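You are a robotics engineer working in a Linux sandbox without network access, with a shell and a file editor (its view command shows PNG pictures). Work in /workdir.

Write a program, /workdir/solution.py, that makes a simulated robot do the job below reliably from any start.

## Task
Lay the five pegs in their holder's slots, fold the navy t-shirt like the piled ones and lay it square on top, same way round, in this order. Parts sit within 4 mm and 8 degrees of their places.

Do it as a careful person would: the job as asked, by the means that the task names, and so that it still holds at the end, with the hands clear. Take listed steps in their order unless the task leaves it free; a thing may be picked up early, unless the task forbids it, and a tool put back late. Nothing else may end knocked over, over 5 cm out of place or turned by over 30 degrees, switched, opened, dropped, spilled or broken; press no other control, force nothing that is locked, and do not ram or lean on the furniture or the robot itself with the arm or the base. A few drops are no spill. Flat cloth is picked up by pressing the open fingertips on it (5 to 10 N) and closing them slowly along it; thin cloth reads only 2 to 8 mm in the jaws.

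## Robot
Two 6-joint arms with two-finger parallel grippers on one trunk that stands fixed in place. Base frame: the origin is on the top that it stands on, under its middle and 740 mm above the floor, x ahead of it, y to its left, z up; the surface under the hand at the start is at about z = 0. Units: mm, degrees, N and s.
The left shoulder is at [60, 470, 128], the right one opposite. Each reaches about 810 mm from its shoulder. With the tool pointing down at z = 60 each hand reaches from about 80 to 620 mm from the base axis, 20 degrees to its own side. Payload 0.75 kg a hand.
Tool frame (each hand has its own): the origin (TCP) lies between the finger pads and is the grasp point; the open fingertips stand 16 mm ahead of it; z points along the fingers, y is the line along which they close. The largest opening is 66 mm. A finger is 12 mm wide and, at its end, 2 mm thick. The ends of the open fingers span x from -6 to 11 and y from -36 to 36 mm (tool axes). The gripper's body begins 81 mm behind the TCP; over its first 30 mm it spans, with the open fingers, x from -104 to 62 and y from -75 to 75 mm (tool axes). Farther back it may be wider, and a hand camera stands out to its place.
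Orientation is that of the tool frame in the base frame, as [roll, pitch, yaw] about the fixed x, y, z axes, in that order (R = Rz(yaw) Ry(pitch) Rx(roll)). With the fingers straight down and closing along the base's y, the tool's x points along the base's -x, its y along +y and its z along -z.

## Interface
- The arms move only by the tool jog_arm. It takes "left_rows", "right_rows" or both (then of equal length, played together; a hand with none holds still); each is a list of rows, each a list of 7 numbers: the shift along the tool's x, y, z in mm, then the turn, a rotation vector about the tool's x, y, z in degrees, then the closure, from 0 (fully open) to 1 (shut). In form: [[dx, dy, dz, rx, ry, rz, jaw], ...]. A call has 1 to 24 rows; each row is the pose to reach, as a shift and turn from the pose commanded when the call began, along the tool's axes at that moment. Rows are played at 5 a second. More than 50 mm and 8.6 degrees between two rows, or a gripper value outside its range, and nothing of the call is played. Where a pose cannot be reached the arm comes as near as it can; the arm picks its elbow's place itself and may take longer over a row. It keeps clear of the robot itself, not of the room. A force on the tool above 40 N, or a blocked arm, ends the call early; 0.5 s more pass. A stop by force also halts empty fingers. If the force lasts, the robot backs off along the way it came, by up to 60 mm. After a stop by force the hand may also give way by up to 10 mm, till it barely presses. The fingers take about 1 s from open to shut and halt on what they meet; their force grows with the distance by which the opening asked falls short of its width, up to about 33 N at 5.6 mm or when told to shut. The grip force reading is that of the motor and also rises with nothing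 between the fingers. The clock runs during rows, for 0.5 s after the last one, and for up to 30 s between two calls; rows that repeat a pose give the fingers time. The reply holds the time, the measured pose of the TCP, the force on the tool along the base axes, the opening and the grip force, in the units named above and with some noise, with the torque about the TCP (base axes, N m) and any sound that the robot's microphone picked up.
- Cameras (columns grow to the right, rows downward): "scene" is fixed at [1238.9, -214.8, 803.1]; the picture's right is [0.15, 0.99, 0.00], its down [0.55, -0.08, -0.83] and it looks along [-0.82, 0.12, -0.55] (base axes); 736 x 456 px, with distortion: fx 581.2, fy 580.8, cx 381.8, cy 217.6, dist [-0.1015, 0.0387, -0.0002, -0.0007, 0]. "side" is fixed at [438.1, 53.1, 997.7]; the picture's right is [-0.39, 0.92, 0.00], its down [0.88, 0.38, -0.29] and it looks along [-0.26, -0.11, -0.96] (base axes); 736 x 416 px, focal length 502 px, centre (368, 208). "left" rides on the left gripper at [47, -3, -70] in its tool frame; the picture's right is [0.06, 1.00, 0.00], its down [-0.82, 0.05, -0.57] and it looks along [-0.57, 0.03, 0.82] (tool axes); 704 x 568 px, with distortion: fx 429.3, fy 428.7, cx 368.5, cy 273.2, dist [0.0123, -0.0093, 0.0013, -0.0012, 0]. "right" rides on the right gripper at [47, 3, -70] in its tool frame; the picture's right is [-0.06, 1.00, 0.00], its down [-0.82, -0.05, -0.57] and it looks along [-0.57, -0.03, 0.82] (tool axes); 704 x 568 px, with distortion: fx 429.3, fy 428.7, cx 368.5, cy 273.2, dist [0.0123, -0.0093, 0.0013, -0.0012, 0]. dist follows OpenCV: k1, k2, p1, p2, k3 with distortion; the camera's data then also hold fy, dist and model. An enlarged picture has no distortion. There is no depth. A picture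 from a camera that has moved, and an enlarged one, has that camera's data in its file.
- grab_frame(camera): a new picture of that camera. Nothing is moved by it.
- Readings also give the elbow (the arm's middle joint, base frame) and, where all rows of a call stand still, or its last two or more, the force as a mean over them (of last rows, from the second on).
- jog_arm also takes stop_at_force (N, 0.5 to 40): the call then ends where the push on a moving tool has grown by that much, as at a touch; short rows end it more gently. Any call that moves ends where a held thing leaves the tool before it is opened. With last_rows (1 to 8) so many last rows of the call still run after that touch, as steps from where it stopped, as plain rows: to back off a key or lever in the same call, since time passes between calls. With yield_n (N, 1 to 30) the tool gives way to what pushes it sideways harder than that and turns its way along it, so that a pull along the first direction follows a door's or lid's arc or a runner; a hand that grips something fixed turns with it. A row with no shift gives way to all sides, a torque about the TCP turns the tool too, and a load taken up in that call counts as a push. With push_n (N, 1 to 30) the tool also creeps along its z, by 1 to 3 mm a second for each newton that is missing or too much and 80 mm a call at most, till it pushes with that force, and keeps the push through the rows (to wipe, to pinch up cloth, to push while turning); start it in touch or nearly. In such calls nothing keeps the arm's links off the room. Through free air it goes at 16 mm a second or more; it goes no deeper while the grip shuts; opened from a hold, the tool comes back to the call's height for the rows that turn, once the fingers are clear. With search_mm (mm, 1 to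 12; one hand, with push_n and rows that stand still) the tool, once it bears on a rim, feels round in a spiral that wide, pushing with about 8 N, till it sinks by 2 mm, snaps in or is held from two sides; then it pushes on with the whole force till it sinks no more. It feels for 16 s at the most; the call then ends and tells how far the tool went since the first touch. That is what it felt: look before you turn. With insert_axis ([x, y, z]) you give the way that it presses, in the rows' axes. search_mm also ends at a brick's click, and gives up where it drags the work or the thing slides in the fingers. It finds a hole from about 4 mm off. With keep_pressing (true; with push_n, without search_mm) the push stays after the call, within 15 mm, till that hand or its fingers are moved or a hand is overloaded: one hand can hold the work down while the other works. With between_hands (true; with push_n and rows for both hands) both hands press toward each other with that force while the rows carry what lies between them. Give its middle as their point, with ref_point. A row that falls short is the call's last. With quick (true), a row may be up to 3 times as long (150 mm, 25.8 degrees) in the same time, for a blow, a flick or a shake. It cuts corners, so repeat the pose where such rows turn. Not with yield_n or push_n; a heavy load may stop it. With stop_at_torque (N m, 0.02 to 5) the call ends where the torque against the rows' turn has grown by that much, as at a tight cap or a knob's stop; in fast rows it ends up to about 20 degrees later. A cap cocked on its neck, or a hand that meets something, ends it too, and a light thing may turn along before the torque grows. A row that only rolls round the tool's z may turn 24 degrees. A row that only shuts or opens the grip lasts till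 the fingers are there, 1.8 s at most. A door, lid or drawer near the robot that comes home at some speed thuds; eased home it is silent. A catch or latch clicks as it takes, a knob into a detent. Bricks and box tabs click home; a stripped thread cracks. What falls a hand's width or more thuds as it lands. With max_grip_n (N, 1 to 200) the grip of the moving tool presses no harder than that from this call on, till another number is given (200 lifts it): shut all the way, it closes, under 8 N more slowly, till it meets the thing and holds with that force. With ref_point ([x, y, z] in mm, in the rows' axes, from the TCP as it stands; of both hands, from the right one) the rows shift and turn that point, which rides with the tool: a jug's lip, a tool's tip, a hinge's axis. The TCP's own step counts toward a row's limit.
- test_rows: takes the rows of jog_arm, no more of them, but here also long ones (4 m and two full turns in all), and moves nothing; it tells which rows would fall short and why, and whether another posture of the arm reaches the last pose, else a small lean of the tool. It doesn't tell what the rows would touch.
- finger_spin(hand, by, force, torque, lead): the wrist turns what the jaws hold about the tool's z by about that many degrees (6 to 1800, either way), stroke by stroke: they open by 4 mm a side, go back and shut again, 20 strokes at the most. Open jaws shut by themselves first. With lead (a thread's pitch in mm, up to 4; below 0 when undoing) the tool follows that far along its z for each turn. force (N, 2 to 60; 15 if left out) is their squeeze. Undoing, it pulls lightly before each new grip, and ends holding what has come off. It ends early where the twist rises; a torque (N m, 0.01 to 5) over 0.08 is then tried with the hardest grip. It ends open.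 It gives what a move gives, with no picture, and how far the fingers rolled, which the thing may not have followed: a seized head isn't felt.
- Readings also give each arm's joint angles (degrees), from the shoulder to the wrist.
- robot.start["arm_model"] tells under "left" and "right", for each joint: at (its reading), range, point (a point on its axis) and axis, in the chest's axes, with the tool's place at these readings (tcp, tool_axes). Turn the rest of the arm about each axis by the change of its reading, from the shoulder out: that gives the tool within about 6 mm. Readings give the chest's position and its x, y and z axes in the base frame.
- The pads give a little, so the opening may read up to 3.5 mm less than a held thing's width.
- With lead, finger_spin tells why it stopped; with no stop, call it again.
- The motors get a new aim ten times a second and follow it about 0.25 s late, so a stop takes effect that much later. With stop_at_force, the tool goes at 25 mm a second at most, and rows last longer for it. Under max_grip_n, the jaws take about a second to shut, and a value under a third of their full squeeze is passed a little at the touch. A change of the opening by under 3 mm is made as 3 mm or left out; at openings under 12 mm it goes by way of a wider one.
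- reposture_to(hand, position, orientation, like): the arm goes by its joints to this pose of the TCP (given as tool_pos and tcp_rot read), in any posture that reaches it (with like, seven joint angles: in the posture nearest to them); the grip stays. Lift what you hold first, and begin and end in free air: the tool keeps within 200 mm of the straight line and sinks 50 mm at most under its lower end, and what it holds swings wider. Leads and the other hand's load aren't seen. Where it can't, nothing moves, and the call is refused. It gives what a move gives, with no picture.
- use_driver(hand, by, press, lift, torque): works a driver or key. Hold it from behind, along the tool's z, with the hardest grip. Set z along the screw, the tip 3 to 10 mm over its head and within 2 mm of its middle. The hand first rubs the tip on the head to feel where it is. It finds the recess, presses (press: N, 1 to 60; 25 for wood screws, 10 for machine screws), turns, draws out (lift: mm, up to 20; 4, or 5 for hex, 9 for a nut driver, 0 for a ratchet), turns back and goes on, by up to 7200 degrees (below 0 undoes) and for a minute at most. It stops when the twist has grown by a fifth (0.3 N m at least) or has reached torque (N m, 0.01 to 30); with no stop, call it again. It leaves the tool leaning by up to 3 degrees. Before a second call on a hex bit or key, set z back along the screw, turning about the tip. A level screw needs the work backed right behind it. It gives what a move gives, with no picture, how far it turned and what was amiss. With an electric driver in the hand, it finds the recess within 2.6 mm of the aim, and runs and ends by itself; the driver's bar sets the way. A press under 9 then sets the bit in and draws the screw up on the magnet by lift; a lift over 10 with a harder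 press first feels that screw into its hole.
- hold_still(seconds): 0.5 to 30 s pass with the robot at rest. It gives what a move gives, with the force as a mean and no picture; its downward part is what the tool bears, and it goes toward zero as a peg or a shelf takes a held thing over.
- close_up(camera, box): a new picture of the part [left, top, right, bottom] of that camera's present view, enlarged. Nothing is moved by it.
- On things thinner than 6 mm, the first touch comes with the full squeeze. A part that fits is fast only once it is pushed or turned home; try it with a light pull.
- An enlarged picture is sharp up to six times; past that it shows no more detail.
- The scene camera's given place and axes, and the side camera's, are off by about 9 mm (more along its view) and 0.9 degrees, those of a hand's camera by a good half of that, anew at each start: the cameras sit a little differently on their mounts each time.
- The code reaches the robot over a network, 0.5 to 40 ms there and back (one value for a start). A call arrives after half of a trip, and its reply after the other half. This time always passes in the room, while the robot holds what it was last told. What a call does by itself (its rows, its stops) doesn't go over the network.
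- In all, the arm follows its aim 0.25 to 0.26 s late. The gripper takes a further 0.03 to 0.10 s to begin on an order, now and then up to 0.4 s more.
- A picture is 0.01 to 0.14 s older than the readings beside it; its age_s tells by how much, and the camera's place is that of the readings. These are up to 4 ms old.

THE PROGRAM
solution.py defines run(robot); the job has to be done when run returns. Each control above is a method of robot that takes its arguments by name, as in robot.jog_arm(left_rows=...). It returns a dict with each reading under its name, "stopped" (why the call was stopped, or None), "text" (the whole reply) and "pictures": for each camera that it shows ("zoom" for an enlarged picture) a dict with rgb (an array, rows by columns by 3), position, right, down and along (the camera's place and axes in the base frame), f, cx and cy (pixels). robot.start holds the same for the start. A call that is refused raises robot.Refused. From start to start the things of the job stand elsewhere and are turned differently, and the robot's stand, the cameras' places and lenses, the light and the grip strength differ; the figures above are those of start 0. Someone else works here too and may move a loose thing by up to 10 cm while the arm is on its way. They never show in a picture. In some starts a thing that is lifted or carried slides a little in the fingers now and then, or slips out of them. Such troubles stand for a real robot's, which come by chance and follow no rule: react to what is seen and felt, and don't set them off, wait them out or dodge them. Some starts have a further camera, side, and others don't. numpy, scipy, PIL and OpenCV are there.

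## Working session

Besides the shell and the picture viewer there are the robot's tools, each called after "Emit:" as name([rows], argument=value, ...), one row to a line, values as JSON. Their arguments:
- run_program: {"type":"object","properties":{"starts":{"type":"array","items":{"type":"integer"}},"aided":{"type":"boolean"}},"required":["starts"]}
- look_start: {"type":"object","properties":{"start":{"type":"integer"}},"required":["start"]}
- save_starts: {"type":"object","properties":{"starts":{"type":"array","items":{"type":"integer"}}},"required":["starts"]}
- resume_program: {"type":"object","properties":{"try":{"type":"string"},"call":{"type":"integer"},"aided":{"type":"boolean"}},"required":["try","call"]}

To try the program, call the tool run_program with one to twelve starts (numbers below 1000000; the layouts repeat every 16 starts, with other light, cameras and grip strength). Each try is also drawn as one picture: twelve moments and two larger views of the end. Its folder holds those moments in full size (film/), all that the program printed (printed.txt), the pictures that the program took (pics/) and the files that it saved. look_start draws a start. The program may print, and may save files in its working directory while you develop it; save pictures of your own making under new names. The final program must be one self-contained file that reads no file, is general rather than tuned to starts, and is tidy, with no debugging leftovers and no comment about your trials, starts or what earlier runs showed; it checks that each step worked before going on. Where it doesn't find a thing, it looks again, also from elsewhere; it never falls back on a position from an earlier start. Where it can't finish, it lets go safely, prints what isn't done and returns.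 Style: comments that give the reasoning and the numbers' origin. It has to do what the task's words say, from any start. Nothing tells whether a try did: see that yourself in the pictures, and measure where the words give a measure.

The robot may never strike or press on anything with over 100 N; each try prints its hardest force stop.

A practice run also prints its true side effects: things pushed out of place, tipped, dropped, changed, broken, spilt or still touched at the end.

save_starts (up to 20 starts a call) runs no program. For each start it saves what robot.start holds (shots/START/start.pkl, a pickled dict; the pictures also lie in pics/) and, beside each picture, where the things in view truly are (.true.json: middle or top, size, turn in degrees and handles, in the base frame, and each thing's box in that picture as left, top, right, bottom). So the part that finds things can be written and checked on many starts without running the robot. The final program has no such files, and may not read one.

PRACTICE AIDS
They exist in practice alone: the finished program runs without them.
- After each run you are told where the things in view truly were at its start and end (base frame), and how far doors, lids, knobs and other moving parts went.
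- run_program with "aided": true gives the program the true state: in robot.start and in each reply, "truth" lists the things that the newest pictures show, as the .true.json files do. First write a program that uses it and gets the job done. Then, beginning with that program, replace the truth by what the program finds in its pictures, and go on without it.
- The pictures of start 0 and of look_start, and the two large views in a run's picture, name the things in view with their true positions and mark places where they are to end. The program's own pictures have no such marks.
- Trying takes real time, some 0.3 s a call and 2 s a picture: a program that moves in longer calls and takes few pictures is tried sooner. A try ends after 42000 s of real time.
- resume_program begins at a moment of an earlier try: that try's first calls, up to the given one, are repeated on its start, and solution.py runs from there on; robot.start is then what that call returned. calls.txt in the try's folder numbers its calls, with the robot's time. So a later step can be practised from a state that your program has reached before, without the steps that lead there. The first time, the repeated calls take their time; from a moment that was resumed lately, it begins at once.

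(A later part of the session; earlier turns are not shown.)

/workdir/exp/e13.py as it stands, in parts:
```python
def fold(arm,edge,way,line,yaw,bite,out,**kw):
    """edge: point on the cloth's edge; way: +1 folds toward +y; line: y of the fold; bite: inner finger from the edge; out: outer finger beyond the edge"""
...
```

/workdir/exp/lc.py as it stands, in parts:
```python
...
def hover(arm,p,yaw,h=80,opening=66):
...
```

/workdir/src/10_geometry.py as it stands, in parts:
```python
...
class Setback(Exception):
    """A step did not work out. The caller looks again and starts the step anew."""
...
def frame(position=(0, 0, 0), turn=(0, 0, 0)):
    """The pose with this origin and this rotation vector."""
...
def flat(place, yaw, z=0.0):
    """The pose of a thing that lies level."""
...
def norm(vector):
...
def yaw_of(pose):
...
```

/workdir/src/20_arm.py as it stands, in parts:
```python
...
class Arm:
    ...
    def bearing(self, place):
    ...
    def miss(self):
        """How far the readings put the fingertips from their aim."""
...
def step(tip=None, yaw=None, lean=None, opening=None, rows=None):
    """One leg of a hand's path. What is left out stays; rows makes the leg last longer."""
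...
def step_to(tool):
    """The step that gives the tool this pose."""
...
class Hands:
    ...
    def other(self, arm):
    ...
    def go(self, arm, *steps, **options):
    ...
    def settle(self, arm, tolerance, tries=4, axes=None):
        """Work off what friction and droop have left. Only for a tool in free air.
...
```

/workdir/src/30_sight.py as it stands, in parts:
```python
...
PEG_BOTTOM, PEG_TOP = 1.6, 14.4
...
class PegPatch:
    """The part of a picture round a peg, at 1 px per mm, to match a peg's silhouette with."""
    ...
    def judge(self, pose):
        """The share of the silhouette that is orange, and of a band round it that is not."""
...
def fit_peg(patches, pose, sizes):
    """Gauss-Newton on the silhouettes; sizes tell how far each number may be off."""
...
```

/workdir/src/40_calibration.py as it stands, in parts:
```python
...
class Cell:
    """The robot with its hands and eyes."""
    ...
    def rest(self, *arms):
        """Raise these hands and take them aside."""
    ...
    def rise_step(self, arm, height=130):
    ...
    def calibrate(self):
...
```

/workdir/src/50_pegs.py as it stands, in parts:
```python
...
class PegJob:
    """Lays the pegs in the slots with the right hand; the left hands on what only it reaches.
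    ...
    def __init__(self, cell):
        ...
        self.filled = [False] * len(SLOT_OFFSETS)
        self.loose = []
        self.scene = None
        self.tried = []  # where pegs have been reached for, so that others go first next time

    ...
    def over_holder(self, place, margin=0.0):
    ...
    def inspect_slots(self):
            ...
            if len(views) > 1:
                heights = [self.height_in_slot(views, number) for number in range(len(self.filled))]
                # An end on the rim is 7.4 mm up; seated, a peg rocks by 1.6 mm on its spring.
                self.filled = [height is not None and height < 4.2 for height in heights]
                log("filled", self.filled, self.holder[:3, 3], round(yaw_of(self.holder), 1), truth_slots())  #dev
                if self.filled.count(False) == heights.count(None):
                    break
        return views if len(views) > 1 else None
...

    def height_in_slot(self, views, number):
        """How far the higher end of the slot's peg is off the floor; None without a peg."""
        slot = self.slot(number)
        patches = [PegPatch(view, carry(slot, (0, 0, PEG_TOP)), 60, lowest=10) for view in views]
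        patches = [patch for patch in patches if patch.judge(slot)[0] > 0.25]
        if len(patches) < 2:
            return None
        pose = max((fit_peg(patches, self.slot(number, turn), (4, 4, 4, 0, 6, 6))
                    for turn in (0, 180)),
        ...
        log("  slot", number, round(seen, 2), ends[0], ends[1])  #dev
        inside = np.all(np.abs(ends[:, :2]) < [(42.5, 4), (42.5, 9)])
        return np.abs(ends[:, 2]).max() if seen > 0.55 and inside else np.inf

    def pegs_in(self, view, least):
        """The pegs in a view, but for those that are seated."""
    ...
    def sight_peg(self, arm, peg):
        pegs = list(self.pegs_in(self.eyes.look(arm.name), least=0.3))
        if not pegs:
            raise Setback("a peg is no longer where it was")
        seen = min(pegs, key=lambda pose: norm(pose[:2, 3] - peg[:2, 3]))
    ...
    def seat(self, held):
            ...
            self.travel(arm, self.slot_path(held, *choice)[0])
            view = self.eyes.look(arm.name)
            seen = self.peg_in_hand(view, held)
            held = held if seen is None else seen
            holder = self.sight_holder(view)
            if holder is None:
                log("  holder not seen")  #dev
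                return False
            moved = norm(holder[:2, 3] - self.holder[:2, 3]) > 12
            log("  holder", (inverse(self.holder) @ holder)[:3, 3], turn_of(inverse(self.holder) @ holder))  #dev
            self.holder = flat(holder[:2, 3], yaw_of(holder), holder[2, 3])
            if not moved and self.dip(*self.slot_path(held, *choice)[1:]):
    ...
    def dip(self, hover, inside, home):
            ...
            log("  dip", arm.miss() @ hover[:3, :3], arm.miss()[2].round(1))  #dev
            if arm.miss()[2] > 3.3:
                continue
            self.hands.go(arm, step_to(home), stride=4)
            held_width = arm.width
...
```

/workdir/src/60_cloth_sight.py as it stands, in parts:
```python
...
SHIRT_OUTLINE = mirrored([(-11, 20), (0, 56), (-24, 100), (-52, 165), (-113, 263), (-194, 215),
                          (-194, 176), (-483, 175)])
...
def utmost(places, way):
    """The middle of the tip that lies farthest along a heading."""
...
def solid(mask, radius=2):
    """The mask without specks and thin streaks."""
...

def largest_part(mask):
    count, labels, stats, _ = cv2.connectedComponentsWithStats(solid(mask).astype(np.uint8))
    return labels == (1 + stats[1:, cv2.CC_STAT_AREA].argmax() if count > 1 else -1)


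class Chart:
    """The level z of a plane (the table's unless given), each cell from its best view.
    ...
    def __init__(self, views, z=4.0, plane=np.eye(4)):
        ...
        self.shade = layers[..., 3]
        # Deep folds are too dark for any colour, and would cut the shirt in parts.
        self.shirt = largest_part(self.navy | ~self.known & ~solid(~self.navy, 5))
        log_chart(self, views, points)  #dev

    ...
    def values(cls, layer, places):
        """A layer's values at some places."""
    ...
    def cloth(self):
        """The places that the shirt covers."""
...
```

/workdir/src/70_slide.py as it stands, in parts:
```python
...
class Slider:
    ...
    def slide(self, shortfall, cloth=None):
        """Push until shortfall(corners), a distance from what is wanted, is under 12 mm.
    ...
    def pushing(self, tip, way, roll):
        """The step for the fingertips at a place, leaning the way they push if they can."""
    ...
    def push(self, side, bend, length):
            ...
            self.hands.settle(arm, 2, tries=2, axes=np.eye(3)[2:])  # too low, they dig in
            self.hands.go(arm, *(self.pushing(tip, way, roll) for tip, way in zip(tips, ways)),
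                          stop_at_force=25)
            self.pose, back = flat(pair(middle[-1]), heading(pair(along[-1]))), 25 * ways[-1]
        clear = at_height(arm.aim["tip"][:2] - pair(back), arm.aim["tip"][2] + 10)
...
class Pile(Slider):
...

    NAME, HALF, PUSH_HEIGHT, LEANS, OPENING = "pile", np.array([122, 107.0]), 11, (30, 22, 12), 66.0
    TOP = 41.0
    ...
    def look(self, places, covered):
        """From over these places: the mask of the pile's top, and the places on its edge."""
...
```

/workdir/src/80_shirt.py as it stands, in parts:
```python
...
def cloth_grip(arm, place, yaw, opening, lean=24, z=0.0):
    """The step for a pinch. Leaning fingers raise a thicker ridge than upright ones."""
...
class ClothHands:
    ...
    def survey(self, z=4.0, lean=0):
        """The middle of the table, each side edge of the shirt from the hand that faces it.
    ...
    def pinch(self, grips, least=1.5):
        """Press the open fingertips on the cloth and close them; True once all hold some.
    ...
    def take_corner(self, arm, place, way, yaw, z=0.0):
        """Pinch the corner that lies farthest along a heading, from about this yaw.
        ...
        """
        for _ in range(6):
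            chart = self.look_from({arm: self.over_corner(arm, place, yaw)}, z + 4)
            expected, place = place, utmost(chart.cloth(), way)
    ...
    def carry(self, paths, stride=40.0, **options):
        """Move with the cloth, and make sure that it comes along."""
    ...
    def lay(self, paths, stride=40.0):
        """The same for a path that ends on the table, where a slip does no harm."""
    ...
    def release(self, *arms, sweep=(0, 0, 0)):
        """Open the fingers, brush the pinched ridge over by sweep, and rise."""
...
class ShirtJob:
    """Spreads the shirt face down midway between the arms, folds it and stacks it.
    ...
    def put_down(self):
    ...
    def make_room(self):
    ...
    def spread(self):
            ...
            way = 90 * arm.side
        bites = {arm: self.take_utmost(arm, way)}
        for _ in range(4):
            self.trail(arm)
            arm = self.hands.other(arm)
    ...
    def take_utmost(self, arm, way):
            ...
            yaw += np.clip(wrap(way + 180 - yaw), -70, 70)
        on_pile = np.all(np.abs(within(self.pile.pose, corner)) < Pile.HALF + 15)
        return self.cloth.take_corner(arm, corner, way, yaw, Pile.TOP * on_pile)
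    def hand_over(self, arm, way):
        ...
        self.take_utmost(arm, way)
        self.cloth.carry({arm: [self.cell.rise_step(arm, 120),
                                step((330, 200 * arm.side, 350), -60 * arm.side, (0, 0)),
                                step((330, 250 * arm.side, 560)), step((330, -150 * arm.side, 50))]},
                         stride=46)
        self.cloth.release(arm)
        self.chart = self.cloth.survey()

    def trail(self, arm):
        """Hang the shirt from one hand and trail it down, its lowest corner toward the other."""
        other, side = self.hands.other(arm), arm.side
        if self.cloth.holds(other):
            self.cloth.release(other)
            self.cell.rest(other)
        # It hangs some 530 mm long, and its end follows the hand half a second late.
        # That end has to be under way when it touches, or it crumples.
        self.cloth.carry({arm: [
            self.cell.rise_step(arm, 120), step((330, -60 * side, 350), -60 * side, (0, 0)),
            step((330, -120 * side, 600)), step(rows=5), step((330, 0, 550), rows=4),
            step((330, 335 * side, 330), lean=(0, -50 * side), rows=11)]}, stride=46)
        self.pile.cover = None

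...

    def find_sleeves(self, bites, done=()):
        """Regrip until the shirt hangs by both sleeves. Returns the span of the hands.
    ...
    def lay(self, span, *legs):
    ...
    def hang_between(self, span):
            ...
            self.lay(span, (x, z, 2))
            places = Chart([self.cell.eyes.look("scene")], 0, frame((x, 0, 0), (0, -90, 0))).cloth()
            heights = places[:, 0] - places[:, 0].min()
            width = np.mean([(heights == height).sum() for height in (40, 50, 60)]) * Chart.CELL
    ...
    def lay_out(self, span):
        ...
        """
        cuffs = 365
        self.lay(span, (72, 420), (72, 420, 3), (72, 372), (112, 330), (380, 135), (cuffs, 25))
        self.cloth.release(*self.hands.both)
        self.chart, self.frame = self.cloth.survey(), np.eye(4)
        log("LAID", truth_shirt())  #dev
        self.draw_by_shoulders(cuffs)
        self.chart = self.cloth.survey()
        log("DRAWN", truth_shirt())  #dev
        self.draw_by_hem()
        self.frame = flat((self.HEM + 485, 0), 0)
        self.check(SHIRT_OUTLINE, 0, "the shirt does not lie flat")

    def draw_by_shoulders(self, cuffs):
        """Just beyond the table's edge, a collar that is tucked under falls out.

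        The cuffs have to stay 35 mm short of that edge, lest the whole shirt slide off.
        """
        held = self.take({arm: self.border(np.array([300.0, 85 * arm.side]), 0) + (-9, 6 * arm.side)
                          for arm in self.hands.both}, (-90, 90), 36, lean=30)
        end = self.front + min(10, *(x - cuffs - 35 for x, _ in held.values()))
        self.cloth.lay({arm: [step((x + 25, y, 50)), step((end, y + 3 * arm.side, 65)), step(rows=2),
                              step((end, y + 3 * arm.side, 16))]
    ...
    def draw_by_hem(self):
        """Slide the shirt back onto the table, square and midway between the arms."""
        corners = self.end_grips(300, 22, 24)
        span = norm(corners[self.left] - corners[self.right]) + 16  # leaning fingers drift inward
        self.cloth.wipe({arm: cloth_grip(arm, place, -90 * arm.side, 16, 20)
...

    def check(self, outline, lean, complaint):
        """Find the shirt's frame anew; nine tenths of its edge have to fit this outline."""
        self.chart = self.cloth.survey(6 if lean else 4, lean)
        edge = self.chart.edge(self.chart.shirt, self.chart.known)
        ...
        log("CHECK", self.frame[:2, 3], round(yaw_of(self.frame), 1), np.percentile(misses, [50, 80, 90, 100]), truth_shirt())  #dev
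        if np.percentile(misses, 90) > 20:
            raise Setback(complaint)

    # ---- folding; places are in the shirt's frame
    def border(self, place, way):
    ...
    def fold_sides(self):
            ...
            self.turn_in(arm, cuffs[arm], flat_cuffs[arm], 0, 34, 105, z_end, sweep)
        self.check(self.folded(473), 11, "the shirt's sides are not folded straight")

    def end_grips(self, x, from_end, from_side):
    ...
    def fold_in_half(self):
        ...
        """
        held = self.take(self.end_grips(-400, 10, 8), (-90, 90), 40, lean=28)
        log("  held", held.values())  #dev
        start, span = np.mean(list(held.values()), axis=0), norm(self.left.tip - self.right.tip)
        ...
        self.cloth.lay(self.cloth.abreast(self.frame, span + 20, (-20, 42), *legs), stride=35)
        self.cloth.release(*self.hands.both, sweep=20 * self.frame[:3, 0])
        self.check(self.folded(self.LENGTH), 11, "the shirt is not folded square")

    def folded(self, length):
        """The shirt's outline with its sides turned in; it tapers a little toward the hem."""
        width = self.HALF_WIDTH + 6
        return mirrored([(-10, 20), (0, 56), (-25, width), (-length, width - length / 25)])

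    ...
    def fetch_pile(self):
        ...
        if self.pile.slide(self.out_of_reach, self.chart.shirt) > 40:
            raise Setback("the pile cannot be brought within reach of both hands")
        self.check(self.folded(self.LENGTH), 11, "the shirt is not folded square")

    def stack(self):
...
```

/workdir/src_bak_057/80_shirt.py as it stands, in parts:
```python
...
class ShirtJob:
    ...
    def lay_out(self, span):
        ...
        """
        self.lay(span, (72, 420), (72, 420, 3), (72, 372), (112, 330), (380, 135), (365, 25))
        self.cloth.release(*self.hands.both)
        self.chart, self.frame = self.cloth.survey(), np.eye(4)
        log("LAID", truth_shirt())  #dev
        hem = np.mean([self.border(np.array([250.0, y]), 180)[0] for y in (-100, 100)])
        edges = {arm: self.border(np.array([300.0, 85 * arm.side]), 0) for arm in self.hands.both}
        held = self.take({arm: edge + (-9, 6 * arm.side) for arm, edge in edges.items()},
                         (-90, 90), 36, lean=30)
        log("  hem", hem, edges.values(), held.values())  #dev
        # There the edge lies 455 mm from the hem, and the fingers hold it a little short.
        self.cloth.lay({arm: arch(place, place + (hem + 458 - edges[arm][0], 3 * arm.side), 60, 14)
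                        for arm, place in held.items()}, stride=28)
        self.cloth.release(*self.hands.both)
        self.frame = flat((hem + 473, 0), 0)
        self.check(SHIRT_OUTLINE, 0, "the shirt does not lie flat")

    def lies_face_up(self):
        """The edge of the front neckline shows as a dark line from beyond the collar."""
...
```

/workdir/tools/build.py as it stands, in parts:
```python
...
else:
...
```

View /workdir/v/m.png

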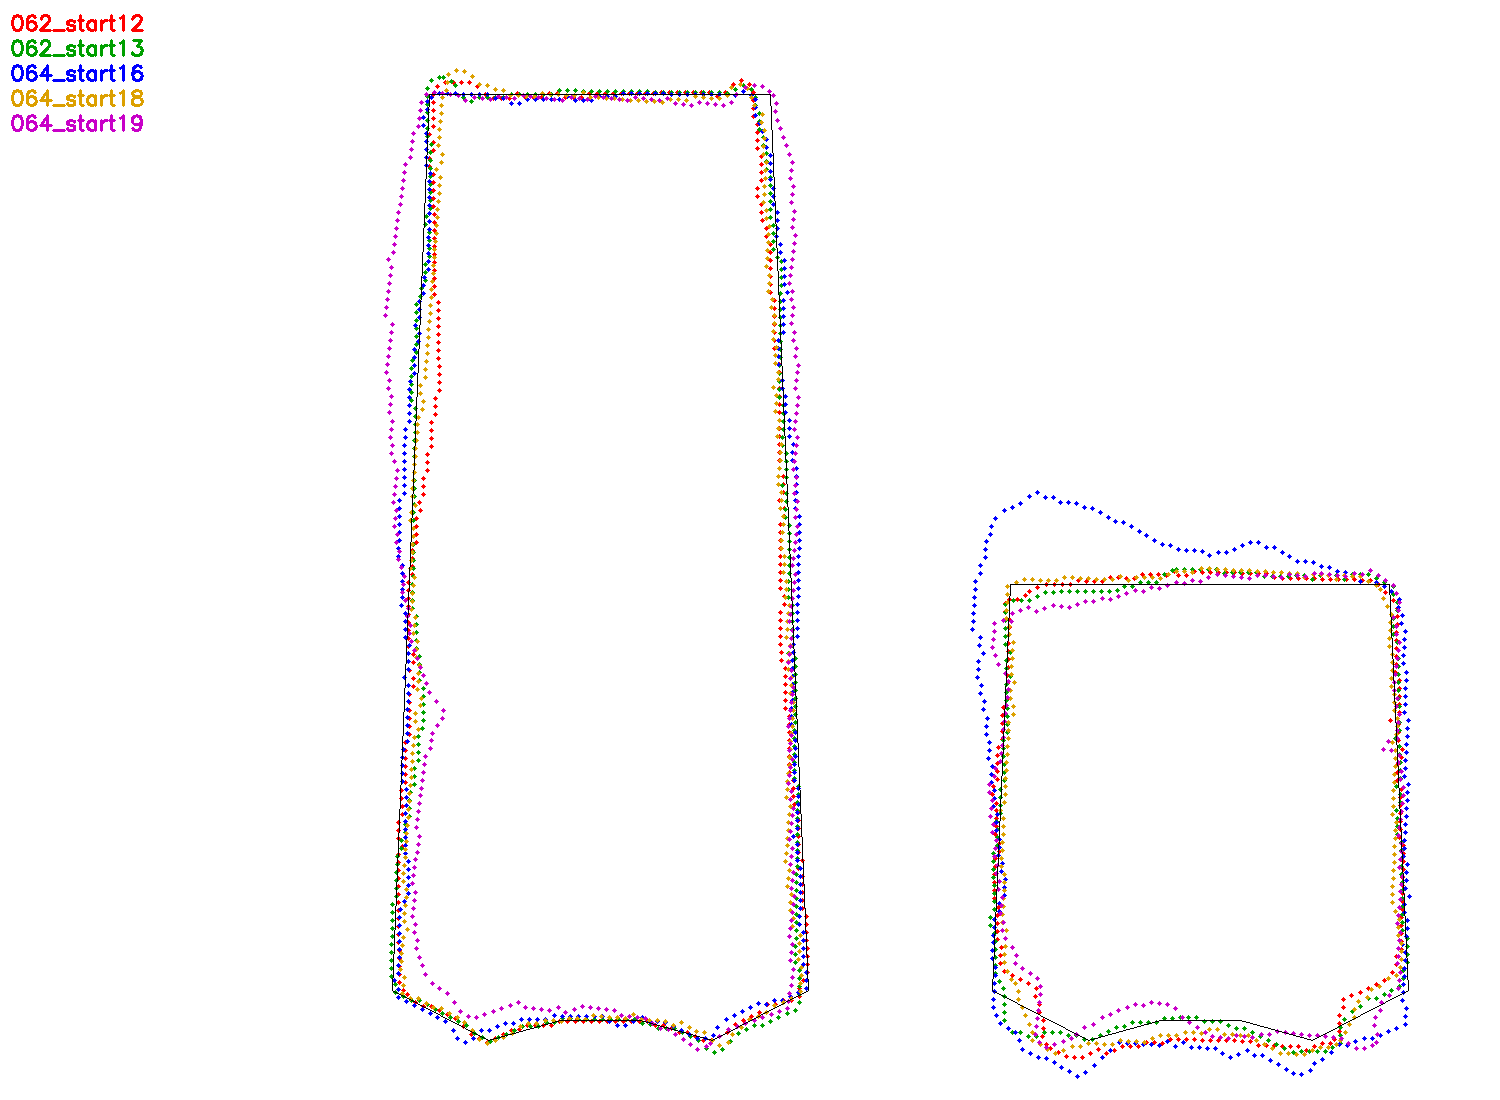

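```bash
cd /workdir && cp -r src src_bak_064 && python3 - <<'E'
def sub(p,*pairs):
    s=open(p).read()
    for a,b in pairs:
        assert s.count(a)==1,(p,a,s.count(a))
        s=s.replace(a,b)
    open(p,'w').write(s)

sub('src/60_cloth_sight.py',
('''def largest_part(mask):
    count, labels, stats, _ = cv2.connectedComponentsWithStats(solid(mask).astype(np.uint8))
    return labels == (1 + stats[1:, cv2.CC_STAT_AREA].argmax() if count > 1 else -1)
''','''def main_part(mask, weights=1.0):
    """The connected part of a mask that weighs most."""
    _, labels = cv2.connectedComponents(solid(mask).astype(np.uint8))
    totals = np.bincount(labels.ravel(), (weights * (labels > 0)).ravel())
    return (labels == totals.argmax()) & (labels > 0)
'''),
('''        # Deep folds are too dark for any colour, and would cut the shirt in parts.
        self.shirt = largest_part(self.navy | ~self.known & ~solid(~self.navy, 5))
''','''        # Deep folds are too dark for any colour, and would cut the shirt in parts. A part
        # that hangs in the air is charted large and far off, and so counts for little.
        self.shirt = main_part(self.navy | ~self.known & ~solid(~self.navy, 5), best)
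'''))

sub('src/70_slide.py',
('largest_part(','main_part('),
('np.array([122, 107.0]), 11, (30','np.array([122, 107.0]), 8.5, (30'),
('''            self.hands.go(arm, *(self.pushing(tip, way, roll) for tip, way in zip(tips, ways)),
                          stop_at_force=25)
''','''            # In a long push they creep up a rounded side; easing off every 70 mm undoes that.
            order = [index - ease for index in range(length + 1)
                     for ease in ((0, 1, 1, 0) if index % 5 == 0 and 0 < index < length else (0,))]
            self.hands.go(arm, *(self.pushing(tips[index], ways[index], roll) for index in order))
'''))

sub('src/50_pegs.py',
('''        self.loose = []
        self.scene = None
''','''        self.loose, self.askew = [], []  # the poses of pegs off the slots, and half in them
        self.scene = None
'''),
('''        self.loose = []
        self.scene = self.eyes.look("scene")
''','''        self.loose = list(self.askew)
        self.scene = self.eyes.look("scene")
'''),
('''                heights = [self.height_in_slot(views, number) for number in range(len(self.filled))]
                # An end on the rim is 7.4 mm up; seated, a peg rocks by 1.6 mm on its spring.
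                self.filled = [height is not None and height < 4.2 for height in heights]
''','''                pegs = [self.peg_in_slot(views, number) for number in range(len(self.filled))]
                self.filled = [seated for _, _, seated in pegs]
                self.askew = [pose for pose, seen, seated in pegs if seen > 0.75 and not seated]
'''),
('''                if self.filled.count(False) == heights.count(None):
''','''                if all(seated or pose is None for pose, _, seated in pegs):
'''),
('''    def height_in_slot(self, views, number):
        """How far the higher end of the slot's peg is off the floor; None without a peg."""
''','''    def peg_in_slot(self, views, number):
        """The pose of a slot's peg, the share of it that is seen, and whether it is seated."""
'''),
('''        if len(patches) < 2:
            return None
''','''        if len(patches) < 2:
            return None, 0, False
'''),
('''        inside = np.all(np.abs(ends[:, :2]) < [(42.5, 4), (42.5, 9)])
        return np.abs(ends[:, 2]).max() if seen > 0.55 and inside else np.inf
''','''        # An end on the rim is 7.4 mm up; seated, a peg rocks by 1.6 mm on its spring.
        return pose, seen, seen > 0.55 and np.all(np.abs(ends) < [(42.5, 4, 4.2), (42.5, 9, 4.2)])
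'''),
('''        pegs = list(self.pegs_in(self.eyes.look(arm.name), least=0.3))
        if not pegs:
''','''        view = self.eyes.look(arm.name)
        if self.over_holder(peg[:2, 3]):  # where its image may merge with its neighbours'
            patch = PegPatch(view, carry(peg, (0, 0, PEG_TOP)), 60, lowest=10)
            seen = fit_peg([patch], peg, (4, 4, 0, 0, 0, 6))
            log("  askew", seen[:3, 3], round(yaw_of(seen), 1), patch.judge(seen), truth_near(seen))  #dev
            if patch.judge(seen)[0] > 0.7:
                return seen
        pegs = list(self.pegs_in(view, least=0.3))
        if not pegs:
'''),
('''            if arm.miss()[2] > 3.3:
                continue
''','''            if arm.miss()[2] > 3.3 or norm(arm.miss()) > 4.5:  # the soft arm also yields aside
                continue
'''))

sub('src/80_shirt.py',
('''        bites = {arm: self.take_utmost(arm, way)}
        for _ in range(4):
''','''        bites = {arm: self.take_utmost(arm, way)}
        for _ in range(6):
'''),
('Pile.HALF + 15)','Pile.HALF + 50)'),
('''        # It hangs some 530 mm long, and its end follows the hand half a second late.
        # That end has to be under way when it touches, or it crumples.
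        self.cloth.carry({arm: [
            self.cell.rise_step(arm, 120), step((330, -60 * side, 350), -60 * side, (0, 0)),
            step((330, -120 * side, 600)), step(rows=5), step((330, 0, 550), rows=4),
            step((330, 335 * side, 330), lean=(0, -50 * side), rows=11)]}, stride=46)
''','''        self.cloth.carry({arm: [
            self.cell.rise_step(arm, 120), step((330, -60 * side, 350), -60 * side, (0, 0)),
            step((330, -120 * side, 600)), step(rows=2)]}, stride=46)
        # It hangs some 530 mm long from a corner, and less from a fold. Its end follows the
        # hand half a second late, and has to be under way when it touches, or it crumples.
        length = 600 - self.hanging(330)[:, 0].min()
        log("  length", length, truth_shirt())  #dev
        scale = 1 if length > 470 else max(length / 530, 0.55)
        self.cloth.carry({arm: [step((330, 0, 550 * scale), rows=4),
                                step((330, 335 * side * scale, 330 * scale), lean=(0, -50 * side),
                                     rows=11 * scale)]}, stride=46)
'''),
('''    def find_sleeves(self, bites, done=()):''','''    def hanging(self, x):
        """The places, as z and y, that the shirt covers where it hangs at this x."""
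        return Chart([self.cell.eyes.look("scene")], 0, frame((x, 0, 0), (0, -90, 0))).cloth()

    def find_sleeves(self, bites, done=()):'''),
('''        for _ in range(6):
            span = np.clip''','''        for _ in range(8):
            span = np.clip'''),
('''            places = Chart([self.cell.eyes.look("scene")], 0, frame((x, 0, 0), (0, -90, 0))).cloth()
''','''            places = self.hanging(x)
'''),
('''        cuffs = 365
        self.lay(span, (72, 420), (72, 420, 3), (72, 372), (112, 330), (380, 135), (cuffs, 25))
        self.cloth.release(*self.hands.both)
        self.chart, self.frame = self.cloth.survey(), np.eye(4)
        log("LAID", truth_shirt())  #dev
        self.draw_by_shoulders(cuffs)
        self.chart = self.cloth.survey()
        log("DRAWN", truth_shirt())  #dev
        self.draw_by_hem()
        self.frame = flat((self.HEM + 485, 0), 0)
        self.check(SHIRT_OUTLINE, 0, "the shirt does not lie flat")

    def draw_by_shoulders(self, cuffs):
''','''        self.lay(span, (72, 420), (72, 420, 3), (72, 372), (112, 330), (380, 135), (365, 25))
        self.cloth.release(*self.hands.both)
        self.chart = self.cloth.survey()
        log("LAID", truth_shirt())  #dev
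        for _ in range(3):
            self.draw_by_shoulders()
            self.draw_by_hem()
            self.frame = flat((self.HEM + 485, 0), 0)
            misfit = self.misfit(SHIRT_OUTLINE, lean=0)
            if misfit < 10:
                return
            if misfit > 40:  # more than a pleat
                break
        raise Setback("the shirt does not lie flat")

    def draw_by_shoulders(self):
'''),
('''        held = self.take({arm: self.border(np.array([300.0, 85 * arm.side]), 0) + (-9, 6 * arm.side)
                          for arm in self.hands.both}, (-90, 90), 36, lean=30)
        end = self.front + min(10, *(x - cuffs - 35 for x, _ in held.values()))
''','''        self.frame, cuffs = np.eye(4), max(utmost(self.chart.cloth(), way)[0] for way in (90, -90))
        held = self.take({arm: self.border(np.array([300.0, 85 * arm.side]), 0) + (-9, 6 * arm.side)
                          for arm in self.hands.both}, (-90, 90), 36, lean=30)
        end = self.front + min(10, *(x - cuffs - 30 for x, _ in held.values()))
        log("  cuffs", cuffs, held.values(), end)  #dev
'''),
('The cuffs have to stay 35 mm short','The cuffs have to stay 30 mm short'),
('''        corners = self.end_grips(300, 22, 24)
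''','''        places = self.cloth.survey().cloth()
        log("DRAWN", truth_shirt())  #dev
        corners = {arm: utmost(places, 140 * arm.side) + (21, -23 * arm.side)
                   for arm in self.hands.both}
'''),
('''    def check(self, outline, lean, complaint):
        """Find the shirt's frame anew; nine tenths of its edge have to fit this outline."""
''','''    def misfit(self, outline, lean=11):
        """Find the shirt's frame anew. Returns how near nine tenths of its edge are to an outline."""
'''),
('''        if np.percentile(misses, 90) > 20:
            raise Setback(complaint)
''','''        return np.percentile(misses, 90)
'''),
('''        self.check(self.folded(473), 11, "the shirt's sides are not folded straight")
''','''        if self.misfit(self.folded(473)) > 12:
            raise Setback("the shirt's sides are not folded straight")
'''),
('''(-90, 90), 40, lean=28)
''','''(-90, 90), 40, lean=28, least=2.3)
'''),
('''        self.cloth.release(*self.hands.both, sweep=20 * self.frame[:3, 0])
        self.check(self.folded(self.LENGTH), 11, "the shirt is not folded square")
''','''        self.cloth.release(*self.hands.both, sweep=20 * self.frame[:3, 0])
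        self.check_packet()

    def check_packet(self):
        if self.misfit(self.folded(self.LENGTH)) > 15:
            raise Setback("the shirt is not folded square")
'''),
('''            raise Setback("the pile cannot be brought within reach of both hands")
        self.check(self.folded(self.LENGTH), 11, "the shirt is not folded square")
''','''            raise Setback("the pile cannot be brought within reach of both hands")
        self.check_packet()
'''))
E
grep -h "pinch" -A1 runs/05[5-9]*/log.txt runs/06*/log.txt | grep -B1 "held dict_values(\[array(\[-4" | grep pinch | sed 's/array//g; s/  */ /g' | cut -c1-170
grep -h -A3 "^LAID" runs/057*/log.txt runs/06*/log.txt | grep LAID | cut -c1-150; grep -h "^table" runs/06*/log.txt; cat exp/r.py
```

```text
 pinch [('left', 4.0, ([93.5, 78.4, 6.3]), ([ 2.6, -7.2]), 28), ('right', 2.5, ([ 98.7, -122.3, 4.3]), ([1.2, 6.3]), 28)]
 pinch [('left', 3.5, ([108.6, 69.7, 4.8]), ([-0.5, -3.5]), 28), ('right', 5.9, ([ 121.1, -106.1, 4.9]), ([3.7, 7. ]), 28)]
 pinch [('left', 5.5, ([103.2, 60.2, 6.2]), ([ 5.5, -6.9]), 28), ('right', 1.9, ([111.2, -90.9, 7.9]), ([2.7, 4. ]), 28)]
 pinch [('left', 3.2, ([100.3, 57.5, 6.9]), ([ 4.3, -5. ]), 28), ('right', 2.9, ([ 98.3, -78.3, 6. ]), ([4.5, 7.3]), 28)]
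 pinch [('left', 4.0, ([98.7, 77.6, 6. ]), ([ 2.7, -4.4]), 28), ('right', 6.8, ([107.6, -63.8, 7.8]), ([5.7, 4.2]), 28)]
 pinch [('left', 1.5, ([91.9, 60.4, 6.8]), ([ 4. , -5.3]), 28), ('right', 2.7, ([ 94.4, -83.7, 5. ]), ([2.3, 4.6]), 28)]
 pinch [('left', 5.0, ([93.8, 66.2, 5.7]), ([ 2.2, -4.8]), 28), ('right', 5.0, ([ 98.9, -65.6, 7. ]), ([2.9, 9.8]), 28)]
 pinch [('left', 2.8, ([98. , 48.2, 7.2]), ([ 3.7, -5.7]), 28), ('right', 3.8, ([ 121.4, -108.5, 2.2]), ([1.7, 7.8]), 28)]
LAID TRUE [[87, -167, 2], [111, 174, 5], [371, 250, 2], [365, -256, 2]] [378, 2, 2] 0.67 top 43.0
LAID TRUE [[79, -174, 2], [80, 164, 8], [371, 258, 6], [372, -252, 1]] [447, 6, 3] 0.74 top 30.0
LAID TRUE [[100, -172, 2], [101, 164, 2], [377, 254, 1], [379, -257, 5]] [405, 6, 2] 0.68 top 40.0
LAID TRUE [[80, 184, 2], [79, -151, 5], [372, -260, 3], [382, 263, 1]] [402, -10, 2] 0.72 top 36.0
LAID TRUE [[100, 189, 5], [93, -156, 2], [372, -249, 1], [372, 261, 1]] [427, 2, 2] 0.7 top 33.0
LAID TRUE [[87, -168, 2], [95, 175, 5], [369, 251, 2], [368, -256, 1]] [376, 2, 2] 0.67 top 43.0
LAID TRUE [[84, -161, 2], [84, 180, 3], [372, 258, 9], [375, -251, 1]] [366, 7, 2] 0.68 top 42.0
LAID TRUE [[95, -153, 14], [93, 181, 2], [366, 271, 8], [358, -253, 2]] [451, 11, 2] 0.74 top 27.0
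LAID TRUE [[96, -142, 15], [104, 167, 2], [380, 261, 1], [378, -250, 6]] [461, 2, 2] 0.74 top 27.0
LAID TRUE [[86, -169, 2], [105, 157, 9], [386, 250, 1], [385, -252, 1]] [448, -4, 2] 0.71 top 39.0
LAID TRUE [[99, -171, 12], [100, 161, 12], [381, 256, 7], [378, -256, 2]] [400, 1, 2] 0.64 top 44.0
table 574.0 -522.0
table 576.0 -524.0
table 558.0 -522.0
table 564.0 -522.0
table 562.0 -522.0
def run(robot):
    try:
        job=job_load(robot,'057_start14/room')
        dev_adopt(job,253,job.cloth.abreast(np.eye(4),485,(0,30),(250,420)))
        DEV['legs']=((380,135),(365,25))
        job.lay_out(485)
    except Setback as e: print(e)
```

```bash
cd /workdir && sed -i 's/lean=28, least=2.3/lean=28, least=2.2/' src/80_shirt.py && cat > tools/t_laid.py <<'E'
exec(open('/workdir/tools/lib.py').read())
from pic import pics
for r in sys.argv[1:]:
    L=open(f'/workdir/runs/{r}/log.txt').read().split('\n'); P=pics(r)
    st=sorted(glob.glob(f'/workdir/runs/{r}/spread*.pkl'))[-1]; R=Run(r,os.path.basename(st)[:-4])
    for key in('LAID','DRAWN'):
        i=[j for j,l in enumerate(L) if l.startswith(key)][-1]
        cs=[int(x.split()[1]) for x in L[:i] if x.startswith('    pic')][-3:]
        t=time.process_time(); ch=Chart([R.view(P[c_]) for c_ in cs],4); p=ch.cloth(); t=time.process_time()-t
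        print(r,key,[utmost(p,w) for w in((90,-90) if key=='LAID' else (140,-140))],L[i][len(key):70],round(t,2))
E
python3 tools/t_laid.py 062_start12 062_start13 064_start16 064_start18 064_start19
```

```text
062_start12 LAID [array([366.5, 258.9]), array([ 364. , -255.6])]  TRUE [[84, -161, 2], [84, 180, 3], [372, 258, 9], [375, -251, 1]] 0.25
062_start12 DRAWN [array([234.2, 192.8]), array([ 209.1, -144. ])]  TRUE [[202, -148, 2], [223, 204, 7], [551, 225, 1], [577, -236,  0.2
062_start13 LAID [array([355. , 268.5]), array([ 339. , -258.8])]  TRUE [[95, -153, 14], [93, 181, 2], [366, 271, 8], [358, -253, 2] 0.22
062_start13 DRAWN [array([171.3, 172.5]), array([ 158.2, -156.8])]  TRUE [[160, -162, 13], [167, 179, 2], [536, 267, 9], [537, -253, 0.21
064_start16 LAID [array([361.1, 264.6]), array([ 358.6, -264.9])]  TRUE [[96, -142, 15], [104, 167, 2], [380, 261, 1], [378, -250, 6 0.22
064_start16 DRAWN [array([140.7, 157.3]), array([ 136.4, -157.3])]  TRUE [[146, -163, 12], [151, 156, 2], [509, 257, 5], [522, -243, 0.21
064_start18 LAID [array([366.9, 255.3]), array([ 373., -259.])]  TRUE [[86, -169, 2], [105, 157, 9], [386, 250, 1], [385, -252, 1] 0.21
064_start18 DRAWN [array([150.8, 125.5]), array([ 176.2, -202.8])]  TRUE [[173, -208, 3], [156, 123, 9], [509, 242, 1], [556, -254,  0.2
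064_start19 LAID [array([356.4, 262.8]), array([ 358. , -262.7])]  TRUE [[99, -171, 12], [100, 161, 12], [381, 256, 7], [378, -256,  0.21
064_start19 DRAWN [array([234.7,  75.3]), array([ 313.2, -225.6])]  TRUE [[324, -238, 12], [234, 80, 12], [516, 238, 9], [532, -245, 0.2
```

```bash
cd /workdir && sed -i 's/x - cuffs - 30 for/x - cuffs - 35 for/; s/have to stay 30 mm short/have to stay 35 mm short/' src/80_shirt.py && cat > exp/e.py <<'E'
class Sloppy(PegJob):
    n=0
    def dip(self,hover,inside,home):
        self.n+=1
        if self.n not in (3,6): return PegJob.dip(self,hover,inside,home)
        arm=self.right; off=frame(hover[:3,1]*(3.0 if self.n==3 else -2.5)+(0,0,5))
        log('SLOPPY')
        self.hands.go(arm,step_to(hover),stride=12); self.hands.settle(arm,.7,tries=3,axes=hover[:3,1])
        self.hands.go(arm,step_to(off@inside),step_to(off@home),stride=4)
        self.hands.go(arm,step(opening=arm.width+9)); self.hands.go(arm,self.cell.rise_step(arm,55),stride=15); return True
def run(robot):
    cell=Cell(robot); dev_start(cell); cell.calibrate(); pegs=Sloppy(cell)
    print('pegs',pegs.run()); dev_save(cell,holder=pegs.holder)
    job=ShirtJob(cell,pegs.holder)
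    try:
        job.make_room(); dev_stage(job,'room')
        arm=job.right; mid=job.chart.cloth().mean(0)
        job.cloth.pinch({arm:cloth_grip(arm,mid,arm.bearing(mid),60,z=35)})
        for _ in range(4):
            job.trail(arm); arm=job.hands.other(arm)
            job.cloth.take_corner(arm,np.array([330.0,-10*arm.side]),90*arm.side,-90*arm.side)
            log('  chord',norm(job.left.tip-job.right.tip))
            if norm(job.left.tip-job.right.tip)>395: break
    except Setback as e: print(e)
    job.put_down(); job.chart=job.cloth.survey(); dev_stage(job,'down')
    try:
        job.cell.rest(job.right); print(job.pile.slide(job.out_of_reach,job.chart.shirt)); print(job.tidy())
    except Setback as e: print(e)
E
python3 tools/build.py exp/e.py && python3 tools/lint.py
```

```text
2462 lines
```

Emit:
run_program(starts=[17,20,21,22], aided=true)

```text
start 17: the program ran to its end; ended at 446 s after 267 calls; force stops 0; side effects: none; picture: runs/065_start17/film.png
truly, at the start (base frame, mm): peg holder middle [268.0, -224.0, 8.0], turned 96.0 degrees; line peg middle [431.0, 0.0, 8.0], turned -111.0 degrees; line peg middle [474.0, 152.0, 8.0], turned 52.0 degrees; line peg middle [394.0, -98.0, 8.0], turned 116.0 degrees; line peg middle [315.0, -74.0, 8.0], turned 49.0 degrees; line peg middle [301.0, 66.0, 8.0], turned -68.0 degrees; navy t-shirt middle [316.0, 247.0, 26.0], its own corners (two of the hem, then the upper outer ends) [[371.0, 268.0, 6.0], [344.0, 222.0, 2.0], [307.0, 281.0, 1.0], [312.0, 101.0, 7.0]], the middle of its top edge [274.0, 210.0, 2.0], 20% lying open
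truly, at the end (base frame, mm): peg holder middle [272.0, -234.0, 8.0], turned 99.0 degrees; line peg middle [336.0, -225.0, 14.0], turned -84.0 degrees; line peg middle [273.0, -235.0, 14.0], turned 98.0 degrees; line peg middle [207.0, -246.0, 14.0], turned 98.0 degrees; line peg middle [240.0, -241.0, 14.0], turned 99.0 degrees; line peg middle [303.0, -230.0, 14.0], turned -83.0 degrees; navy t-shirt middle [316.0, 247.0, 26.0], its own corners (two of the hem, then the upper outer ends) [[372.0, 268.0, 6.0], [343.0, 222.0, 2.0], [307.0, 281.0, 1.0], [312.0, 101.0, 7.0]], the middle of its top edge [274.0, 210.0, 2.0], 20% lying open; piled t-shirt middle [386.0, 605.0, 31.0], turned 83.0 degrees; piled t-shirt middle [377.0, 617.0, 10.0], turned 80.0 degrees
pegs True
the right hand cannot reach the shirt
185.3279367297365
[]

start 20: the program ran to its end; ended at 512 s after 281 calls; force stops 0; side effects: none; picture: runs/065_start20/film.png
truly, at the start (base frame, mm): peg holder middle [442.0, -390.0, 8.0], turned 133.0 degrees; line peg middle [513.0, -246.0, 8.0], turned -153.0 degrees; line peg middle [468.0, -163.0, 8.0], turned -87.0 degrees; line peg middle [259.0, -343.0, 8.0], turned 92.0 degrees; line peg middle [266.0, -222.0, 8.0], turned -152.0 degrees; line peg middle [388.0, -229.0, 8.0], turned -36.0 degrees; navy t-shirt middle [306.0, 82.0, 27.0], its own corners (two of the hem, then the upper outer ends) [[361.0, 106.0, 6.0], [336.0, 60.0, 2.0], [296.0, 116.0, 1.0], [309.0, -63.0, 7.0]], the middle of its top edge [266.0, 44.0, 2.0], 20% lying open; piled t-shirt middle [252.0, 294.0, 31.0], turned 101.0 degrees; piled t-shirt middle [238.0, 293.0, 10.0], turned 98.0 degrees
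truly, at the end (base frame, mm): peg holder middle [445.0, -390.0, 8.0], turned 134.0 degrees; line peg middle [495.0, -343.0, 14.0], turned 133.0 degrees; line peg middle [446.0, -389.0, 14.0], turned 134.0 degrees; line peg middle [395.0, -437.0, 14.0], turned -46.0 degrees; line peg middle [421.0, -413.0, 14.0], turned 135.0 degrees; line peg middle [468.0, -365.0, 14.0], turned -46.0 degrees; navy t-shirt middle [330.0, -13.0, 25.0], its own corners (two of the hem, then the upper outer ends) [[308.0, -57.0, 12.0], [313.0, -229.0, 2.0], [340.0, -40.0, 1.0], [292.0, 74.0, 1.0]], the middle of its top edge [390.0, 75.0, 2.0], 26% lying open; piled t-shirt middle [255.0, 308.0, 31.0], turned 98.0 degrees; piled t-shirt middle [241.0, 303.0, 10.0], turned 97.0 degrees
pegs True
19.21930152408848
[]

start 21: the program ran to its end; ended at 595 s after 346 calls; force stops 0; side effects: none; picture: runs/065_start21/film.png
truly, at the start (base frame, mm): peg holder middle [322.0, -246.0, 8.0], turned 167.0 degrees; line peg middle [490.0, -350.0, 8.0], turned -163.0 degrees; line peg middle [506.0, -2.0, 8.0], turned -54.0 degrees; line peg middle [228.0, -193.0, 8.0], turned -87.0 degrees; line peg middle [384.0, -68.0, 8.0], turned -24.0 degrees; line peg middle [246.0, -27.0, 8.0], turned 114.0 degrees; navy t-shirt middle [294.0, 174.0, 26.0], its own corners (two of the hem, then the upper outer ends) [[354.0, 176.0, 6.0], [313.0, 141.0, 2.0], [297.0, 209.0, 1.0], [244.0, 37.0, 7.0]], the middle of its top edge [243.0, 152.0, 2.0], 21% lying open; piled t-shirt middle [352.0, 448.0, 31.0], turned 96.0 degrees; piled t-shirt middle [338.0, 451.0, 10.0], turned 94.0 degrees
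truly, at the end (base frame, mm): peg holder middle [334.0, -251.0, 8.0], turned 168.0 degrees; line peg middle [332.0, -251.0, 14.0], turned 167.0 degrees; line peg middle [320.0, -314.0, 14.0], turned 165.0 degrees; line peg middle [347.0, -187.0, 14.0], turned 171.0 degrees; line peg middle [339.0, -221.0, 14.0], turned -15.0 degrees; line peg middle [327.0, -282.0, 14.0], turned -7.0 degrees; navy t-shirt middle [333.0, -36.0, 22.0], its own corners (two of the hem, then the upper outer ends) [[317.0, -138.0, 2.0], [327.0, -152.0, 12.0], [238.0, -29.0, 1.0], [234.0, 50.0, 1.0]], the middle of its top edge [425.0, 85.0, 7.0], 27% lying open; piled t-shirt middle [351.0, 444.0, 31.0], turned 91.0 degrees; piled t-shirt middle [342.0, 447.0, 10.0], turned 89.0 degrees
pegs True
6.010412567048547
[]

start 22: the program ran to its end; ended at 447 s after 259 calls; force stops 0; side effects: none; picture: runs/065_start22/film.png
truly, at the start (base frame, mm): peg holder middle [275.0, -200.0, 8.0], turned -81.0 degrees; line peg middle [514.0, -169.0, 8.0], turned -54.0 degrees; line peg middle [507.0, -84.0, 8.0], turned 7.0 degrees; line peg middle [409.0, 28.0, 8.0], turned 178.0 degrees; line peg middle [177.0, -65.0, 8.0], turned 168.0 degrees; line peg middle [306.0, 43.0, 8.0], turned -86.0 degrees; navy t-shirt middle [375.0, 271.0, 26.0], its own corners (two of the hem, then the upper outer ends) [[434.0, 280.0, 6.0], [396.0, 241.0, 2.0], [373.0, 306.0, 1.0], [340.0, 129.0, 7.0]], the middle of its top edge [326.0, 244.0, 2.0], 20% lying open
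truly, at the end (base frame, mm): peg holder middle [279.0, -202.0, 8.0], turned -84.0 degrees; line peg middle [248.0, -206.0, 14.0], turned 95.0 degrees; line peg middle [346.0, -196.0, 14.0], turned 96.0 degrees; line peg middle [311.0, -199.0, 14.0], turned 98.0 degrees; line peg middle [215.0, -210.0, 14.0], turned -81.0 degrees; line peg middle [280.0, -203.0, 14.0], turned -84.0 degrees; navy t-shirt middle [375.0, 271.0, 26.0], its own corners (two of the hem, then the upper outer ends) [[434.0, 280.0, 6.0], [396.0, 241.0, 2.0], [373.0, 306.0, 1.0], [340.0, 129.0, 7.0]], the middle of its top edge [326.0, 244.0, 2.0], 20% lying open; piled t-shirt middle [365.0, 617.0, 31.0], turned 103.0 degrees; piled t-shirt middle [352.0, 609.0, 10.0], turned 101.0 degrees
Pegs: the fingers hold no peg
pegs True
the right hand cannot reach the shirt
235.23009638877215
[]
```

```bash
cd /workdir; for s in 17 20 21 22; do echo "=== $s"; grep -E "SLOPPY|askew|^filled|PRINT|^peg |in hand|aside" runs/065_start$s/log.txt | sed 's/np\.//g; s/True_/T/g; s/False_/F/g; s/False/F/g; s/array//g; s/  */ /g' | awk '/SLOPPY/{c=9} c>0{print; c--}' | cut -c1-190; done
```

```text
=== 17
SLOPPY
filled [T, F, F, T, T] [ 263.4 -230.8 0. ] 98.1 TRUE 0,-67,z14,t0 0,66,z14,t0 0,34,z14,t0
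peg [299.9 67.6 0. ] -69 right (7.126400964481071, 111.00953847392019, 5, 0)
 in hand 0.89 0.98 [-1.5 0.2 4.6] [ 0. 1.5 -0.2]
 in hand 0.85 0.97 [-0.2 -0.1 -0.7] [ 0. -0.2 0.2]
filled [T, T, F, T, T] [ 264.3 -229.2 0. ] 98.6 TRUE 0,-66,z14,t0 0,66,z14,t0 0,34,z14,t0 0,-35,z14,t0
peg [472.1 151.3 0. ] 52 left (3.243776270352652, 52.034558681308226, 0, 0)
 in hand 0.88 0.95 [-0.9 -0. 1.8] [-0. 1. 0.4]
 aside [320. 20.]
SLOPPY
filled [T, T, T, T, T] [ 266.7 -232.2 0. ] 98.9 TRUE 0,-66,z14,t0 -1,0,z14,t0 -1,67,z14,t0 0,34,z14,t0 0,-35,z14,t0
PRINT pegs True
PRINT the right hand cannot reach the shirt
PRINT 185.3279367297365
PRINT []
=== 20
SLOPPY
filled [T, T, T, F, F] [ 445. -390.8 0. ] 133.3 TRUE 0,-67,z14,t0 0,-1,z14,t0 2,-33,z14,t0
peg [ 267.5 -224.2 0. ] -153 right (1.5623858538579711, 27.335062118557204, 0, 0)
 in hand 0.87 0.94 [-1.5 0.2 2.5] [ 0. -0.5 0.2]
 in hand 0.82 0.91 [-0.6 -0.1 -1.3] [-0.1 1.3 -0. ]
filled [T, T, T, T, F] [ 445.9 -392.2 0. ] 134.3 TRUE -1,-67,z14,t0 0,0,z14,t0 0,33,z14,t0 1,-33,z14,t0
peg [ 263. -340. -0.] 92 right (2.489048555675376, 92.19916642344964, 0, 0)
 in hand 0.89 0.93 [-0.2 -0.4 1.5] [-0. 0.4 -1.5]
 in hand 0.81 0.93 [ 0.6 0.1 -1.8] [-0. -1.4 -0. ]
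=== 21
SLOPPY
filled [T, T, F, F, F] [ 313.8 -248.6 0. ] 166.2 TRUE 1,0,z19,t7 0,-68,z14,t0 1,-32,z14,t0
filled [T, T, F, F, F] [ 313.8 -248.6 0. ] 166.2 TRUE 1,0,z19,t7 0,-68,z14,t0 1,-32,z14,t0
filled [T, T, F, F, F] [ 313.8 -248.6 0. ] 166.2 TRUE 1,0,z19,t7 0,-68,z14,t0 1,-32,z14,t0
peg [ 313.2 -248.1 10.1] 165 right (2.4076099675895093, 344.9229389806447, 0, 0)
 askew [ 317.7 -249.1 9.7] 164.6 (0.8737474679946899, 0.9980592256179079) ('err', ([-8.3, -4.1]), -0.4)
 in hand 0.87 0.97 [0.3 0.2 1.3] [0. 0.4 0.2]
 in hand 0.88 0.98 [ 0.2 0. -0.2] [ 0.1 0.5 -0.1]
filled [T, T, T, F, F] [ 319.8 -250.4 0. ] 166.5 TRUE 0,0,z14,t0 0,-67,z14,t0 1,-32,z14,t0
SLOPPY
filled [T, T, T, T, F] [ 319.2 -252.6 0. ] 168.7 TRUE 0,0,z14,t0 0,68,z14,t0 0,-68,z14,t0 1,-32,z14,t0 0,34,z14,t0
filled [T, T, T, T, T] [ 319.2 -252.6 0. ] 168.7 TRUE 0,0,z14,t0 0,68,z14,t0 0,-68,z14,t0 1,-32,z14,t0 0,34,z14,t0
PRINT pegs True
PRINT 6.010412567048547
PRINT []
=== 22
SLOPPY
filled [T, F, F, T, T] [ 271.4 -201.4 0. ] 97.4 TRUE 1,-33,z14,t0 0,67,z14,t0 1,-66,z14,t0
peg [408.5 27.3 0. ] 178 right (17.069297534044594, 177.75107748624555, -15, 0)
 in hand 0.87 0.9 [0. 0. 1.5] [ 0. 1.5 -0.3]
 in hand 0.83 0.91 [-0. -0.1 -0.4] [ 0. -1. 0.1]
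filled [T, T, F, T, T] [ 272.1 -203.2 0. ] 96.5 TRUE 0,-34,z14,t0 1,67,z14,t0 0,32,z14,t0 0,-66,z14,t0
peg [257.5 68. 0. ] -86 right (1.6135973591450323, 94.39042163311987, 0, 0)
 in hand 0.87 0.96 [-0.5 0. 0.5] [ 0. -0. -0.]
 in hand 0.83 0.91 [-0.4 0. -1.1] [0. 1.7 0.1]
```

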